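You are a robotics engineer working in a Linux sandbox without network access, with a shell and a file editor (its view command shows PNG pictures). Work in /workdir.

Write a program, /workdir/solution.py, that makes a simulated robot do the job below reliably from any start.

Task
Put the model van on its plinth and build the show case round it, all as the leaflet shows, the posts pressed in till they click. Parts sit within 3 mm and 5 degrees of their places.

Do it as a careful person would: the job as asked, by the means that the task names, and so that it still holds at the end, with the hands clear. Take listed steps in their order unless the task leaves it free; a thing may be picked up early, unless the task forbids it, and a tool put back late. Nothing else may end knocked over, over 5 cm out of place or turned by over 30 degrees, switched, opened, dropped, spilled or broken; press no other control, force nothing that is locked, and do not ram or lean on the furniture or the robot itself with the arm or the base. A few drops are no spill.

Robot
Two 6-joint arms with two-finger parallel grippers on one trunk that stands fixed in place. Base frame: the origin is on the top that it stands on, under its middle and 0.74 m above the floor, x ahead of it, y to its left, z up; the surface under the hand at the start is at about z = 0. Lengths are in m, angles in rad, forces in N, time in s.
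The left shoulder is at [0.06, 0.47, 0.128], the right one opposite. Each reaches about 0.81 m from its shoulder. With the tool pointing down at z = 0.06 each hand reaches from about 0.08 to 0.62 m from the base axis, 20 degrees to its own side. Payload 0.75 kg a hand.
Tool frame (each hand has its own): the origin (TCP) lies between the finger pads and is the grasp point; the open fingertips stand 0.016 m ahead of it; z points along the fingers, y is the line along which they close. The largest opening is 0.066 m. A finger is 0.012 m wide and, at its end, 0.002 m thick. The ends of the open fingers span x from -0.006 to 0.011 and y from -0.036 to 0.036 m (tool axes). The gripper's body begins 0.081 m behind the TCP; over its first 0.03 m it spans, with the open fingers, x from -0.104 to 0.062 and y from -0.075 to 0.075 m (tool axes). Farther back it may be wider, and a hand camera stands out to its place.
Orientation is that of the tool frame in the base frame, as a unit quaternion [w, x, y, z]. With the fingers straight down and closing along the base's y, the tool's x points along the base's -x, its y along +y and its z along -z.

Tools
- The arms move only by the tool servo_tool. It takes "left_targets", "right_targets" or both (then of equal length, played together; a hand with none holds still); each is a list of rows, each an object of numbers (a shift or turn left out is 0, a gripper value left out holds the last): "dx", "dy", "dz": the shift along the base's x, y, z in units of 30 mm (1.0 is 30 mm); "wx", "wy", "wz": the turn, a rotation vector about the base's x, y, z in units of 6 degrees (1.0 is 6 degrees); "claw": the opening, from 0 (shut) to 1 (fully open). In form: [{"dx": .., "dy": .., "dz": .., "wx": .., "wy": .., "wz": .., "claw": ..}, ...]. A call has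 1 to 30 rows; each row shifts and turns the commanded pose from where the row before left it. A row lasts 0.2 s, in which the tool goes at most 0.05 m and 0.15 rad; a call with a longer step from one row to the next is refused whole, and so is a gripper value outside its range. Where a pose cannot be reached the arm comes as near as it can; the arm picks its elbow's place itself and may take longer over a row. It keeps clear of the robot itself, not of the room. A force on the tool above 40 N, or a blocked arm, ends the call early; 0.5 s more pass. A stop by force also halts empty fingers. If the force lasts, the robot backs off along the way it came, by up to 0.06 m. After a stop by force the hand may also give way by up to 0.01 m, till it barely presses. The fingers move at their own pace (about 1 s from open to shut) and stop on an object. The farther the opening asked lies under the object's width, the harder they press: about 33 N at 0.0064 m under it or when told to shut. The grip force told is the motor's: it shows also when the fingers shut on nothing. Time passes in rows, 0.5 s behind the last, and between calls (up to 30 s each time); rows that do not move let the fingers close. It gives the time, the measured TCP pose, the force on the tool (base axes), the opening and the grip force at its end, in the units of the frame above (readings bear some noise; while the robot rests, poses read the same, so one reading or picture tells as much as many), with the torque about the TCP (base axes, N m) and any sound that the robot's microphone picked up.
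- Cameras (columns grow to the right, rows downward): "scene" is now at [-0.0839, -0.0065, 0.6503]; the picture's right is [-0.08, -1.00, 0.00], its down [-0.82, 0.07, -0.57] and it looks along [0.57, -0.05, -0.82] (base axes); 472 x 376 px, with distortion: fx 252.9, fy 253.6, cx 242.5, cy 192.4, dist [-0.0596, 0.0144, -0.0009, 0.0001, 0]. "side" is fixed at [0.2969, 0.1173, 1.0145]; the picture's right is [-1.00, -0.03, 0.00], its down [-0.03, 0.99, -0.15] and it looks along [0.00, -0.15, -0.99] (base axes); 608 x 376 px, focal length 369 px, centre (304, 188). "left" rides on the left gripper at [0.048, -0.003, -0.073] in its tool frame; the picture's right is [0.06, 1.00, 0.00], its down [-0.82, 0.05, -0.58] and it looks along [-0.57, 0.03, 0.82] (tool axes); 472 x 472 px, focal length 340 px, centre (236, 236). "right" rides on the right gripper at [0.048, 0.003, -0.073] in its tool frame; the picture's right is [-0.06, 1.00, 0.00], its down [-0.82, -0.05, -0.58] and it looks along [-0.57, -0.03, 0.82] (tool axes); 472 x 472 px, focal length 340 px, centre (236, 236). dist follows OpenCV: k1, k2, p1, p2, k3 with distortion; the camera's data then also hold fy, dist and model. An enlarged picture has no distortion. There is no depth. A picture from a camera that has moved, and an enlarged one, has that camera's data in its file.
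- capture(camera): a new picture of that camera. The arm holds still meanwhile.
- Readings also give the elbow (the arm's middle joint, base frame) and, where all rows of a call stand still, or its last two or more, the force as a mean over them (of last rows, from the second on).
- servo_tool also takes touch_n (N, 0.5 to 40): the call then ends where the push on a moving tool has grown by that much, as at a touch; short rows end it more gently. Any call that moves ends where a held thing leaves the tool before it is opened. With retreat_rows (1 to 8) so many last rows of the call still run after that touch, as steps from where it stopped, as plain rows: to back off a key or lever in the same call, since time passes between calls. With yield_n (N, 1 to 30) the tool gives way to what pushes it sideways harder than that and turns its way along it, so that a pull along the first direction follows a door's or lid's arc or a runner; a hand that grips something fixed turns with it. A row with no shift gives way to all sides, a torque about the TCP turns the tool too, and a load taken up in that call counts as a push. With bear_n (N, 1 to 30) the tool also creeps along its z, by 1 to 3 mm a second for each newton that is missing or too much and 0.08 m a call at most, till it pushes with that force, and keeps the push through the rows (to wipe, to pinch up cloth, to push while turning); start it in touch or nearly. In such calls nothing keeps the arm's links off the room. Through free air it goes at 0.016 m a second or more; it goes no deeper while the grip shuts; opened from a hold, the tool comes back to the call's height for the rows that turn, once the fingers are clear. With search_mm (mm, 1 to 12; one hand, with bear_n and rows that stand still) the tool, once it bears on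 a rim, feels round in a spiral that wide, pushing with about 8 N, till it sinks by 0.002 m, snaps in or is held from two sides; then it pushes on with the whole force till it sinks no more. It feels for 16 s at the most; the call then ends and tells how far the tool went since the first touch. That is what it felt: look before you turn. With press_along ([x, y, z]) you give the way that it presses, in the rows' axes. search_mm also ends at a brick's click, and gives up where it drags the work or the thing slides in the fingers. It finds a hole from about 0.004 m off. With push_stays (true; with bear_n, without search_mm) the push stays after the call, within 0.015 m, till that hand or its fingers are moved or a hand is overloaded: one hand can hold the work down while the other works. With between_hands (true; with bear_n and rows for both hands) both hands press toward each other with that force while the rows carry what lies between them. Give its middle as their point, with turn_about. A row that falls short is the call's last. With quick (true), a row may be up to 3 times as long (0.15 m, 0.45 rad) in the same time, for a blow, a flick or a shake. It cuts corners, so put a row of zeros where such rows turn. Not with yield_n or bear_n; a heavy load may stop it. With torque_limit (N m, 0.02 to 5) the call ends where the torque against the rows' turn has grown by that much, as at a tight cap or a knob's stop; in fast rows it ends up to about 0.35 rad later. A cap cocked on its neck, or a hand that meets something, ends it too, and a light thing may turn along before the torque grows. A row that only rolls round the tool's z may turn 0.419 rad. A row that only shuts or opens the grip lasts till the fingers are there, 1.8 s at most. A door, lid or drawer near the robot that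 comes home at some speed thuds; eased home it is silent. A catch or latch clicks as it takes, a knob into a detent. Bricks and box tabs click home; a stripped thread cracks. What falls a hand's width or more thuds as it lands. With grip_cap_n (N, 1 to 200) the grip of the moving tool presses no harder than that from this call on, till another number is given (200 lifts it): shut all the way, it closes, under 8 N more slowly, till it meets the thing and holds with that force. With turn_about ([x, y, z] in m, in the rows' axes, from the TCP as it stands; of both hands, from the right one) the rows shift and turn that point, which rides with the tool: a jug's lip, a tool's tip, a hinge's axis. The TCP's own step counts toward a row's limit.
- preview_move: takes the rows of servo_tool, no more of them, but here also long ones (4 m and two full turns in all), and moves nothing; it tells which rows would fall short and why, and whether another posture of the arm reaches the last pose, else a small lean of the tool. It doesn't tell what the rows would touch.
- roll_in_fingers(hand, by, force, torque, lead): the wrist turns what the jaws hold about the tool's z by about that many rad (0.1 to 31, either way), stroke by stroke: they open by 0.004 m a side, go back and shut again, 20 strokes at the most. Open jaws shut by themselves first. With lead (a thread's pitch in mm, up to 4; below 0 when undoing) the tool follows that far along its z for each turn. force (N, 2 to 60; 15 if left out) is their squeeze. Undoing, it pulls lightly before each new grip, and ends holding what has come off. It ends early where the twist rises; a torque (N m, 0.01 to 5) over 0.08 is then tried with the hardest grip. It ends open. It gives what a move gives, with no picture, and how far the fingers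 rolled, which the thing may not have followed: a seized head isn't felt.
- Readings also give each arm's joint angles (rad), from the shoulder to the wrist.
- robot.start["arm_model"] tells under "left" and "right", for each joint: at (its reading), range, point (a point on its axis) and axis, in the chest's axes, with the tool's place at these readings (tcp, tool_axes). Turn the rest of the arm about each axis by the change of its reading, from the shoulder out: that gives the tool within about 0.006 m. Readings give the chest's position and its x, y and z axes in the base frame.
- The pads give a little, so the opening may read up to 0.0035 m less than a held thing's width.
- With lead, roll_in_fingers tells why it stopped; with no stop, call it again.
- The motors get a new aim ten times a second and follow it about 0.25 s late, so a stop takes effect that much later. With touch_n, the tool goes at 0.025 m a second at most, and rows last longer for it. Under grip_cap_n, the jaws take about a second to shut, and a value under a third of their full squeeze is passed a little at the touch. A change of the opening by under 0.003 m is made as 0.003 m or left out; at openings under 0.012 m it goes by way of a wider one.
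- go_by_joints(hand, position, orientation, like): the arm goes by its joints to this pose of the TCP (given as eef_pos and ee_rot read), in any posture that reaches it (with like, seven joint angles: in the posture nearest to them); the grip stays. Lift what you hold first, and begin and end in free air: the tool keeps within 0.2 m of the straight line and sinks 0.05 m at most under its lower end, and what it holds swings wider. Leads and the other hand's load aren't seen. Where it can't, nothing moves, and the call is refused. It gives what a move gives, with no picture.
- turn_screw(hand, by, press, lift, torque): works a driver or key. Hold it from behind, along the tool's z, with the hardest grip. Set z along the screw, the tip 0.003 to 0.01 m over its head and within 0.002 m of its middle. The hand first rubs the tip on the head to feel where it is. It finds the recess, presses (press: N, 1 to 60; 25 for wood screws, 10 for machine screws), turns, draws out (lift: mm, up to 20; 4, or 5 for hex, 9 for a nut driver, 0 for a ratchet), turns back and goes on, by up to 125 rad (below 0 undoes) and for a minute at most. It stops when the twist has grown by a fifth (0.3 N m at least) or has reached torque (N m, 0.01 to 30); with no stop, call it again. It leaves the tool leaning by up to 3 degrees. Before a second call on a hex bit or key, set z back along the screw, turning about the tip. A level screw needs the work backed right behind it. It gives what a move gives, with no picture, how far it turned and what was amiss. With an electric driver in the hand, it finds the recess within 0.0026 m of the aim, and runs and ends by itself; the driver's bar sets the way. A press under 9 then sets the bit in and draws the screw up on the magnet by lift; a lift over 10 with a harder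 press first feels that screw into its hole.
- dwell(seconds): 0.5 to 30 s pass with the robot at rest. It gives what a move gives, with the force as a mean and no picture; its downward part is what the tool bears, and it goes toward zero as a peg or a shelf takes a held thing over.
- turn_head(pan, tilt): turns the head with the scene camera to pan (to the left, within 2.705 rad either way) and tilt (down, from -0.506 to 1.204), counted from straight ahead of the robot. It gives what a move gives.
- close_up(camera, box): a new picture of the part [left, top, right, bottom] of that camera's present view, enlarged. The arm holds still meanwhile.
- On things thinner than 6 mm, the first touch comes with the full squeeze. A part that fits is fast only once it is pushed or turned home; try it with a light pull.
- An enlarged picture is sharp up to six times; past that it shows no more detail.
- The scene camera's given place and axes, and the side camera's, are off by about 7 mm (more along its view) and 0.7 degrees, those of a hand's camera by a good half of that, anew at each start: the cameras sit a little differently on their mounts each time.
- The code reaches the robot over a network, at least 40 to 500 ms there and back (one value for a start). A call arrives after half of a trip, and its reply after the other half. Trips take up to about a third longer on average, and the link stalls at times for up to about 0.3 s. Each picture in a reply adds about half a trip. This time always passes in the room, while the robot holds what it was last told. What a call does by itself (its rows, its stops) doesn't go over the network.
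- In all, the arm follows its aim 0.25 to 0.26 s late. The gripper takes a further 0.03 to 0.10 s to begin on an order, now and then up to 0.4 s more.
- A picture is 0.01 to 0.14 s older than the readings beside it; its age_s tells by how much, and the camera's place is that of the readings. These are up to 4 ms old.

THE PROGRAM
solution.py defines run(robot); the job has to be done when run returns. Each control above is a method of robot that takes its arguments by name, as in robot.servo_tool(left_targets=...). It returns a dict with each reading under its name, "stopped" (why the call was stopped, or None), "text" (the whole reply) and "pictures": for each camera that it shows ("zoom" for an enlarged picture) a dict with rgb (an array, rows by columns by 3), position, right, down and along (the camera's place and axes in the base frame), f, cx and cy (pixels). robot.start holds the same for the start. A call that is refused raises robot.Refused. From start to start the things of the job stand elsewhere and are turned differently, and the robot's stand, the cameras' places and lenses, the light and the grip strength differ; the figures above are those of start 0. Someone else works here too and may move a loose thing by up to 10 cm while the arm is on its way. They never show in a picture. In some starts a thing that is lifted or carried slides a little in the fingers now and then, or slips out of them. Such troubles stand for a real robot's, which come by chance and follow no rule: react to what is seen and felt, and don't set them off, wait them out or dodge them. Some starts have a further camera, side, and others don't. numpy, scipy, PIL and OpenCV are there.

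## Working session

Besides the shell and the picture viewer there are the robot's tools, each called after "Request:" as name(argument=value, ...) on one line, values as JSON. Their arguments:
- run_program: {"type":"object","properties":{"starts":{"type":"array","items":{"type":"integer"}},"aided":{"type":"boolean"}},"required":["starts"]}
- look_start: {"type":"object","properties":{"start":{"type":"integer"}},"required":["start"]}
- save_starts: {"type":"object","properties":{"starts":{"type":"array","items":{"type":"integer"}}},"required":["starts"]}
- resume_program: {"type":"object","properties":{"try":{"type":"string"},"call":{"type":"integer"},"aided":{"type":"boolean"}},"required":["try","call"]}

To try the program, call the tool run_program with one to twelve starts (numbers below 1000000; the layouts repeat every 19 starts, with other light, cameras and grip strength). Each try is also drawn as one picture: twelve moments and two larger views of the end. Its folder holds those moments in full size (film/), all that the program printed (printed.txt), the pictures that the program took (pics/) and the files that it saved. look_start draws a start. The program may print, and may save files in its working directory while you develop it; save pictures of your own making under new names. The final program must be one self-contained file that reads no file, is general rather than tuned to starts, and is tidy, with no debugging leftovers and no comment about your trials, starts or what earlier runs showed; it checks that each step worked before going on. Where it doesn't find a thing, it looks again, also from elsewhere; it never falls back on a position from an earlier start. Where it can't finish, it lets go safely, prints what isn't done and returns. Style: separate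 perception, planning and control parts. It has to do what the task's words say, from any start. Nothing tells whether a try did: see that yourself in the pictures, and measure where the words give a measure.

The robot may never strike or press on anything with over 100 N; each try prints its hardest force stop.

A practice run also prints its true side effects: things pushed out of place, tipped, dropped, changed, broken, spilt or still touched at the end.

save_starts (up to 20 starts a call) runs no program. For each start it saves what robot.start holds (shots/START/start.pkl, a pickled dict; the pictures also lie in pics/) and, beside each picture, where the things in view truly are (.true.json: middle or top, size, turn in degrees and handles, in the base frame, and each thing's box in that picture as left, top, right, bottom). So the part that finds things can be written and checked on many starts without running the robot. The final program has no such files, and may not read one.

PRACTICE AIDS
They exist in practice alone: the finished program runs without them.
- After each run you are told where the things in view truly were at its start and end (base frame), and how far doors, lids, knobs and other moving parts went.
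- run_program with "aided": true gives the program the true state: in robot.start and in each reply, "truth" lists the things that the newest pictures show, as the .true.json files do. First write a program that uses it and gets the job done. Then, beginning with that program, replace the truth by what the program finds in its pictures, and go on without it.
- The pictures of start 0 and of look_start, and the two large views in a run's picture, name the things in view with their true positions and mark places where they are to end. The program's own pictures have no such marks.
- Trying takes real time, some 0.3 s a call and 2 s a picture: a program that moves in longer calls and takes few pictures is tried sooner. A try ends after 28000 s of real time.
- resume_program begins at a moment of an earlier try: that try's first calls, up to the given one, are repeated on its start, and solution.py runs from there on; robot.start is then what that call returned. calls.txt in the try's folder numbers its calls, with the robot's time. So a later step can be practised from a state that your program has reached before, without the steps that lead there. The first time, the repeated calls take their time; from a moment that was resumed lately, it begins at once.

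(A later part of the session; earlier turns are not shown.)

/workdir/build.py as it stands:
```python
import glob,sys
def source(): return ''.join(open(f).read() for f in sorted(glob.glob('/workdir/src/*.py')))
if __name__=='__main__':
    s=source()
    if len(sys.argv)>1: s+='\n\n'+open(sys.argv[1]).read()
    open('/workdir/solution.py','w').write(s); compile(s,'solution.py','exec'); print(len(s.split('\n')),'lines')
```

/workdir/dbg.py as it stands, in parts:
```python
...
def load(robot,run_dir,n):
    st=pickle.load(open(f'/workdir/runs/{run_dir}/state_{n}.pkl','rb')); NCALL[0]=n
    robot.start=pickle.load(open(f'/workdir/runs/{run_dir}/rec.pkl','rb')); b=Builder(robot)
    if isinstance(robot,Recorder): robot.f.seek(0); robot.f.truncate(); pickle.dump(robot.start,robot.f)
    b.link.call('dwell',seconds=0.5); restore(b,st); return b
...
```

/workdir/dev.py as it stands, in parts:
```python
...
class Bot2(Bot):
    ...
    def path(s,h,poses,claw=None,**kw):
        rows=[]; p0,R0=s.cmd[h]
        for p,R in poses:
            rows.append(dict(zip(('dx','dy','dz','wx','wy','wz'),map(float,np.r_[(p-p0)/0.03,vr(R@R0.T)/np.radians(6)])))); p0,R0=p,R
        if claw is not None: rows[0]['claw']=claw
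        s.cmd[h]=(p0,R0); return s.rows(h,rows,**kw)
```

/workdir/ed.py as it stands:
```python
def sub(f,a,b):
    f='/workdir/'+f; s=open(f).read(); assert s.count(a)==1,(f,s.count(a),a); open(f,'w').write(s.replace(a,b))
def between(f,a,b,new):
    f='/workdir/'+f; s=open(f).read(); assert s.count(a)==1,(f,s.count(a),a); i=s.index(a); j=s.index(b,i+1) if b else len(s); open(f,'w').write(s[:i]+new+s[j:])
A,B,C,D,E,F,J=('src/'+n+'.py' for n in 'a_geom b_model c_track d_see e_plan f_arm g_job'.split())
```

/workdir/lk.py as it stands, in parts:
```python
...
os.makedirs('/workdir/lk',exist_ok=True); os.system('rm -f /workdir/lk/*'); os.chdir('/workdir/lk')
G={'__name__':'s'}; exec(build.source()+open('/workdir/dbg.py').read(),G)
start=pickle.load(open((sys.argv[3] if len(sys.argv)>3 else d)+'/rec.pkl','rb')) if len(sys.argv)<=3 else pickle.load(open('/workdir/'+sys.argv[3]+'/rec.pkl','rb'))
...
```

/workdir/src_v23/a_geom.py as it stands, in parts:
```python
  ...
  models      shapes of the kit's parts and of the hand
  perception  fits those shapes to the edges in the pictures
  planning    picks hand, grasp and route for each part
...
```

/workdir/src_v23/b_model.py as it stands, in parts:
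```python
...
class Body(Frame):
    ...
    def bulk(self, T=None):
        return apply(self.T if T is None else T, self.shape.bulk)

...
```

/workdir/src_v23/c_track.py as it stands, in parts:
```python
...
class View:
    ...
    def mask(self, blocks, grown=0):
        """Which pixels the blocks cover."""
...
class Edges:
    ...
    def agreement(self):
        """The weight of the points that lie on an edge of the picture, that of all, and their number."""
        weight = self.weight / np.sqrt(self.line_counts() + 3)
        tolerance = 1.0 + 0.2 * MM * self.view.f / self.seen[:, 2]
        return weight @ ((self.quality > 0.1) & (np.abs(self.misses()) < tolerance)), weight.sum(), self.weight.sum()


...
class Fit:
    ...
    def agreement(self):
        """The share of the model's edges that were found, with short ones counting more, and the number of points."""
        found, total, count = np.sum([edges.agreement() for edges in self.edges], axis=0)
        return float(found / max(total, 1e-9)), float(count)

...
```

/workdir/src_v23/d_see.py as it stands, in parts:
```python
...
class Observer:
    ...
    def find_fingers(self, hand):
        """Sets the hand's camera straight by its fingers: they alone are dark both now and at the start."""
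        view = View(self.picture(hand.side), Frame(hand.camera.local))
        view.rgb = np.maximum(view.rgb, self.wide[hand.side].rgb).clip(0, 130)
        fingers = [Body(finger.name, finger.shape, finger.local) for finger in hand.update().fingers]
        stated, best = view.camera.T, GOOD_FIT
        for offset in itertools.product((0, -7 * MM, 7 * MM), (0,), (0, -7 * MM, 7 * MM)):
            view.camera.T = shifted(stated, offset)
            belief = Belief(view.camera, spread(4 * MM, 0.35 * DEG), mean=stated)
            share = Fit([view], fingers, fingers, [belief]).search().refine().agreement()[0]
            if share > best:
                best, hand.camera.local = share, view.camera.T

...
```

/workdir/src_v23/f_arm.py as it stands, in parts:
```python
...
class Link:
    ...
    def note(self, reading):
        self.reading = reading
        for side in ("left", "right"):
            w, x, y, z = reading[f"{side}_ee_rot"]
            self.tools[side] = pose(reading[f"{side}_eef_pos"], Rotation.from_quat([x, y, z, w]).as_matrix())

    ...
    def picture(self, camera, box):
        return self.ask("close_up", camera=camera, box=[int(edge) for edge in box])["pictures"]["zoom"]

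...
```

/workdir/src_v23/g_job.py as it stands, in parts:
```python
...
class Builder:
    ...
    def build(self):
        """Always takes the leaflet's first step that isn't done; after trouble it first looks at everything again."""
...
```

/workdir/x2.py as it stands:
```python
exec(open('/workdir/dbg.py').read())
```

View /workdir/pics/a.png

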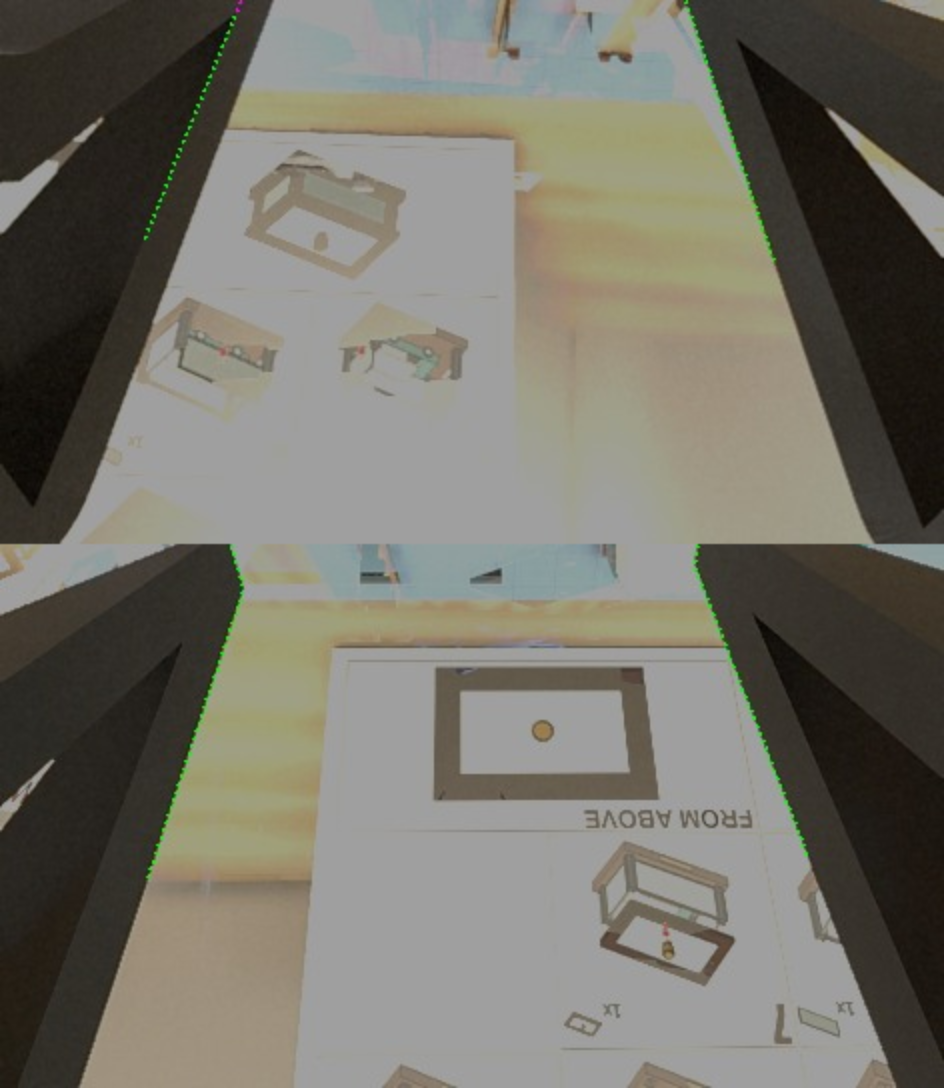

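```bash
cd /workdir && cat > ff.py <<'EOF'
"""find_fingers on the recorded runs, with variants"""
import sys,glob,pickle,build,numpy as np,os
src=build.source()
def load(d):
    f=open(d+'/rec.pkl','rb'); start=pickle.load(f); out={}
    while len(out)<2:
        n,a,r=pickle.load(f)
        if n!='close_up': last=r
        elif a['camera']!='scene' and a['camera'] not in out and a['box']==[0,0,472,472]: out[a['camera']]=(r,last)
    return start,out
if not os.path.exists('ff.pkl'):
    D={}
    for d in sorted(glob.glob('runs/02[0-4]_*')):
        k=d.split('start')[1]
        try: D[k]=load(d)
        except Exception as e: print(d,e)
    pickle.dump(D,open('ff.pkl','wb'))
D=pickle.load(open('ff.pkl','rb'))
np.set_printoptions(suppress=True,precision=2,linewidth=200)
res={}
for var in sys.argv[1:]:
    G={'__name__':'s'}; exec(src.replace('.clip(0, 130)',var),G)
    fits=[]; _r=G['Fit'].refine
    def refine(self,*a,_r=_r,fits=fits): r=_r(self,*a); fits.append(r.agreement()[0]); return r
    G['Fit'].refine=refine
    for k,(start,out) in D.items():
        class R:
            Refused=KeyError
            def close_up(s,camera,box): return out[camera][0]
        R.start=start; b=G['Builder'](R())
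        for h in b.hands:
            b.link.note(out[h.side][1]); fits.clear(); b.eyes.find_fingers(h)
            rgb=np.maximum(out[h.side][0]['pictures']['zoom']['rgb'],start['pictures'][h.side]['rgb']).mean(2)
            m=G['View'](out[h.side][0]['pictures']['zoom'],h.camera).mask([x for f in h.fingers for x in f.bulk()]); m=G['cv2'].erode(m.astype(np.uint8),np.ones((7,7)))>0
            res.setdefault((k,h.side),[np.percentile(rgb[m],[5,50,90,99])]).append((max(fits),h.camera.local[:3,3]*1e3))
for k,v in res.items(): print(k,v[0].round(),v[1][1].round(1),'%.2f'%v[1][0],*['| %.2f %s'%(x[0],(x[1]-v[1][1]).round(1)) for x in v[2:]])
EOF
python ff.py '.clip(0, 130)' '.clip(45, 130)' '.clip(60, 130)'
```

```text
('0', 'left') [  9.  27.  34. 145.] [ 46.9  -1.5 -72.8] 1.00 | 1.00 [ 0.  -0.  -0.1] | 1.00 [ 0.   0.  -0.2]
('0', 'right') [  8.  22.  32. 140.] [ 47.3   3.5 -73.4] 1.00 | 1.00 [ 0.  -0.  -0.1] | 1.00 [ 0.1 -0.  -0.2]
('1', 'left') [  6.  19.  27. 145.] [ 46.9  -1.3 -77.3] 0.98 | 0.98 [ 0.1 -0.  -0.2] | 0.98 [ 0.1 -0.  -0.3]
('1', 'right') [  8.  24.  35. 169.] [ 44.2   0.4 -72.4] 1.00 | 1.00 [ 0.  -0.  -0.1] | 1.00 [ 0.  -0.  -0.2]
('3', 'left') [  8.  21.  32. 162.] [ 42.7  -2.1 -75.3] 1.00 | 1.00 [ 0.  -0.  -0.1] | 1.00 [ 0.  -0.  -0.2]
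('3', 'right') [  9.  24.  39. 178.] [ 47.6   1.1 -79.6] 0.99 | 0.99 [ 0.  -0.  -0.1] | 0.99 [ 0.1 -0.  -0.2]
('4', 'left') [  7.  23.  31. 170.] [ 46.3  -5.8 -76. ] 0.98 | 0.98 [-0.  0. -0.] | 0.98 [-0.  0. -0.]
('4', 'right') [ 7. 24. 30. 68.] [ 52.8   6.8 -73.1] 1.00 | 1.00 [ 0.1 -0.  -0.1] | 1.00 [ 0.1 -0.  -0.2]
('5', 'left') [ 14.  33.  50. 202.] [ 47.9  -5.2 -77.4] 1.00 | 1.00 [ 0. -0. -0.] | 1.00 [ 0.  -0.  -0.1]
('5', 'right') [ 11.  28.  40. 176.] [ 43.5   4.8 -73. ] 1.00 | 1.00 [ 0.   0.  -0.1] | 1.00 [ 0.  -0.  -0.1]
('8', 'left') [  7.  22.  29. 105.] [ 45.1  -6.  -70.4] 0.98 | 0.97 [ 0.   0.  -0.1] | 0.97 [ 0.1  0.  -0.2]
('8', 'right') [  7.  22.  30. 166.] [ 48.8   4.3 -77.6] 1.00 | 1.00 [ 0.1 -0.  -0.1] | 1.00 [ 0.1 -0.1 -0.3]
('10', 'left') [ 11.  27.  38. 135.] [ 40.1  -0.6 -69.4] 0.98 | 0.98 [ 0.  -0.  -0.1] | 0.98 [ 0.   0.  -0.1]
('10', 'right') [ 10.  27.  38. 188.] [ 47.4   2.7 -76.2] 1.00 | 1.00 [ 0.  0. -0.] | 1.00 [ 0.   0.  -0.1]
('11', 'left') [15. 33. 41. 58.] [ 40.5  -3.8 -67.8] 1.00 | 1.00 [-0.  0.  0.] | 1.00 [-0.  0.  0.]
('11', 'right') [ 17.  36.  45. 188.] [ 42.7   5.4 -70.4] 1.00 | 1.00 [ 0. -0. -0.] | 1.00 [ 0.  -0.  -0.1]
('12', 'left') [ 12.  31.  41. 144.] [ 42.4  -2.7 -69.2] 1.00 | 1.00 [-0.  0. -0.] | 1.00 [ 0.   0.  -0.1]
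('12', 'right') [ 13.  29.  45. 194.] [ 49.3   6.9 -76.5] 1.00 | 1.00 [ 0. -0. -0.] | 0.98 [ 0.1  0.  -0.1]
('13', 'left') [ 10.  25.  34. 123.] [ 49.3  -4.2 -72.4] 1.00 | 0.99 [ 0.  -0.  -0.1] | 0.99 [ 0.1 -0.  -0.2]
('13', 'right') [ 14.  33.  45. 177.] [ 46.3   1.5 -70.4] 0.99 | 0.98 [ 0.  0. -0.] | 0.96 [ 0.1  0.  -0.1]
('14', 'left') [  4.  15.  25. 137.] [ 44.7  -4.4 -76.1] 1.00 | 0.99 [ 0.1 -0.  -0.1] | 0.99 [ 0.1 -0.  -0.2]
('14', 'right') [ 12.  32.  44. 215.] [ 52.8   2.  -77.5] 1.00 | 1.00 [ 0.  0. -0.] | 1.00 [ 0.   0.  -0.1]
('15', 'left') [  8.  22.  31. 151.] [ 37.7  -3.1 -70. ] 1.00 | 0.99 [ 0.   0.  -0.2] | 0.98 [ 0.   0.  -0.3]
('15', 'right') [ 9. 21. 30. 55.] [ 47.7   6.4 -71.1] 1.00 | 0.99 [ 0.  -0.  -0.2] | 0.93 [ 0.  -0.  -0.3]
('16', 'left') [ 9. 27. 34. 60.] [ 52.   -3.6 -71.1] 1.00 | 1.00 [ 0.  -0.  -0.1] | 1.00 [ 0.1 -0.  -0.1]
('16', 'right') [  9.  26.  33. 191.] [ 49.7   4.5 -77.4] 1.00 | 1.00 [ 0.   0.  -0.1] | 1.00 [ 0.   0.  -0.1]
('17', 'left') [  9.  22.  33. 159.] [ 48.5  -1.1 -76.6] 1.00 | 1.00 [ 0.  -0.  -0.2] | 1.00 [ 0.1 -0.  -0.3]
('17', 'right') [ 10.  24.  31. 180.] [ 41.4   5.1 -73.3] 1.00 | 1.00 [ 0.   0.  -0.1] | 1.00 [ 0.   0.  -0.1]
('18', 'left') [ 10.  25.  33. 162.] [ 41.6  -0.4 -71.1] 0.93 | 0.86 [ 0.   0.  -0.1] | 0.85 [ 0.   0.  -0.2]
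('18', 'right') [  7.  19.  29. 159.] [ 50.    4.7 -79.9] 1.00 | 1.00 [ 0.1  0.  -0.2] | 1.00 [ 0.1  0.  -0.4]
('2', 'left') [ 9. 29. 37. 43.] [ 54.   -1.5 -72.2] 1.00 | 0.99 [ 0. -0. -0.] | 0.99 [ 0.  -0.  -0.1]
('2', 'right') [11. 29. 36. 81.] [ 50.2   2.4 -70.8] 1.00 | 1.00 [ 0. -0. -0.] | 1.00 [ 0.1  0.  -0.1]
('7', 'left') [  8.  27.  33. 150.] [ 49.7  -3.5 -73.3] 0.99 | 0.96 [ 0.   0.  -0.1] | 0.96 [ 0.   0.  -0.2]
('7', 'right') [  9.  23.  38. 180.] [ 45.4   6.2 -76.5] 1.00 | 1.00 [ 0.  -0.  -0.1] | 1.00 [ 0.1 -0.  -0.2]
('9', 'left') [  8.  22.  28. 113.] [ 46.8  -1.6 -71.3] 1.00 | 1.00 [ 0.   0.  -0.1] | 1.00 [ 0.1  0.  -0.2]
('9', 'right') [ 6. 22. 30. 40.] [ 49.3   8.2 -73.9] 1.00 | 1.00 [-0.  0. -0.] | 1.00 [-0.  0. -0.]
('100', 'left') [  9.  24.  31. 181.] [ 42.8  -1.5 -74.2] 0.99 | 0.94 [-0.  0.  0.] | 0.93 [-0.  0. -0.]
('100', 'right') [  9.  27.  35. 188.] [ 50.3  -0.8 -76. ] 1.00 | 1.00 [ 0.   0.  -0.1] | 0.99 [ 0.  -0.  -0.2]
('101', 'left') [  7.  25.  35. 197.] [ 49.8  -1.  -80.9] 0.98 | 0.97 [ 0.   0.  -0.1] | 0.93 [ 0.1  0.  -0.2]
('101', 'right') [  9.  24.  40. 193.] [ 47.4   0.  -77.8] 0.99 | 0.99 [ 0.  -0.  -0.1] | 0.98 [ 0.1  0.  -0.2]
('102', 'left') [ 11.  29.  38. 159.] [ 47.   -2.3 -73.9] 1.00 | 1.00 [ 0.  -0.  -0.1] | 0.99 [ 0.   0.  -0.2]
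('102', 'right') [14. 25. 38. 47.] [ 49.2   0.2 -66.4] 1.00 | 1.00 [ 0. -0. -0.] | 1.00 [ 0.1 -0.  -0.1]
('103', 'left') [ 13.  31.  38. 148.] [ 43.3  -3.  -70.8] 1.00 | 1.00 [ 0.  0. -0.] | 0.99 [ 0.   0.  -0.1]
('103', 'right') [ 11.  30.  42. 214.] [ 49.    3.2 -75.8] 1.00 | 1.00 [ 0.  -0.  -0.1] | 0.99 [ 0.  -0.  -0.2]
('104', 'left') [  7.  24.  33. 188.] [ 49.5  -1.1 -78.1] 1.00 | 1.00 [ 0.  -0.  -0.1] | 0.98 [ 0.1 -0.1 -0.1]
('104', 'right') [  6.  22.  29. 179.] [ 50.3  -1.1 -73.1] 1.00 | 1.00 [-0. -0.  0.] | 1.00 [-0. -0. -0.]
('105', 'left') [  5.  20.  32. 165.] [ 46.5  -2.9 -77.2] 0.85 | 0.98 [ 3.5 -2.5 -7. ] | 0.97 [ 3.5 -2.4 -7.1]
('105', 'right') [ 8. 22. 28. 34.] [ 50.3   4.1 -69.8] 1.00 | 1.00 [ 0.   0.  -0.1] | 1.00 [ 0.1  0.  -0.1]
('106', 'left') [  7.  23.  30. 136.] [ 45.   -5.1 -72.3] 0.99 | 0.98 [ 0.  -0.  -0.1] | 0.97 [ 0.1 -0.  -0.1]
('106', 'right') [  8.  20.  33. 116.] [ 48.3   1.2 -71.6] 1.00 | 0.99 [ 0.   0.  -0.1] | 0.99 [ 0.1  0.  -0.2]
('107', 'left') [  6.  20.  26. 114.] [ 47.   -0.1 -70.6] 1.00 | 1.00 [ 0.  -0.  -0.1] | 1.00 [ 0.   0.  -0.2]
('107', 'right') [  6.  22.  29. 130.] [ 53.6   6.4 -77.1] 1.00 | 1.00 [ 0.   0.  -0.1] | 0.98 [ 0.1  0.  -0.1]
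('108', 'left') [  7.  22.  32. 172.] [ 46.7  -0.6 -78.3] 1.00 | 1.00 [ 0.  -0.  -0.1] | 1.00 [ 0.1  0.  -0.3]
('108', 'right') [ 6. 20. 27. 62.] [ 44.6   4.3 -69.4] 1.00 | 1.00 [ 0.1 -0.  -0.1] | 1.00 [ 0.1  0.  -0.2]
```

```bash
cd /workdir && python - <<'EOF'
from ed import *
sub(D,".clip(0, 130)",".clip(45, 130)")
EOF
python build.py x2.py; cat slips.py
```

```text
1794 lines
import re,sys,glob,numpy as np
for d in sys.argv[1:]:
    tag='';n=0;out=[]
    for l in open(f'/workdir/runs/{d}/o.txt'):
        if l.startswith('PICK'): tag=' '.join(l.split()[1:3]); n=0
        m=re.search(r'^(#\d+).* part\[([^\]]*)\] off',l)
        if m:
            n+=1; p=np.array(m.group(2).split(),float)
            if n==1 and (np.abs(p[:3]).max()>2 or np.abs(p[3:]).max()>2.5): out.append(f'{m.group(1)} {tag} {p.round(0).astype(int).tolist()}')
    print(d,out)
```

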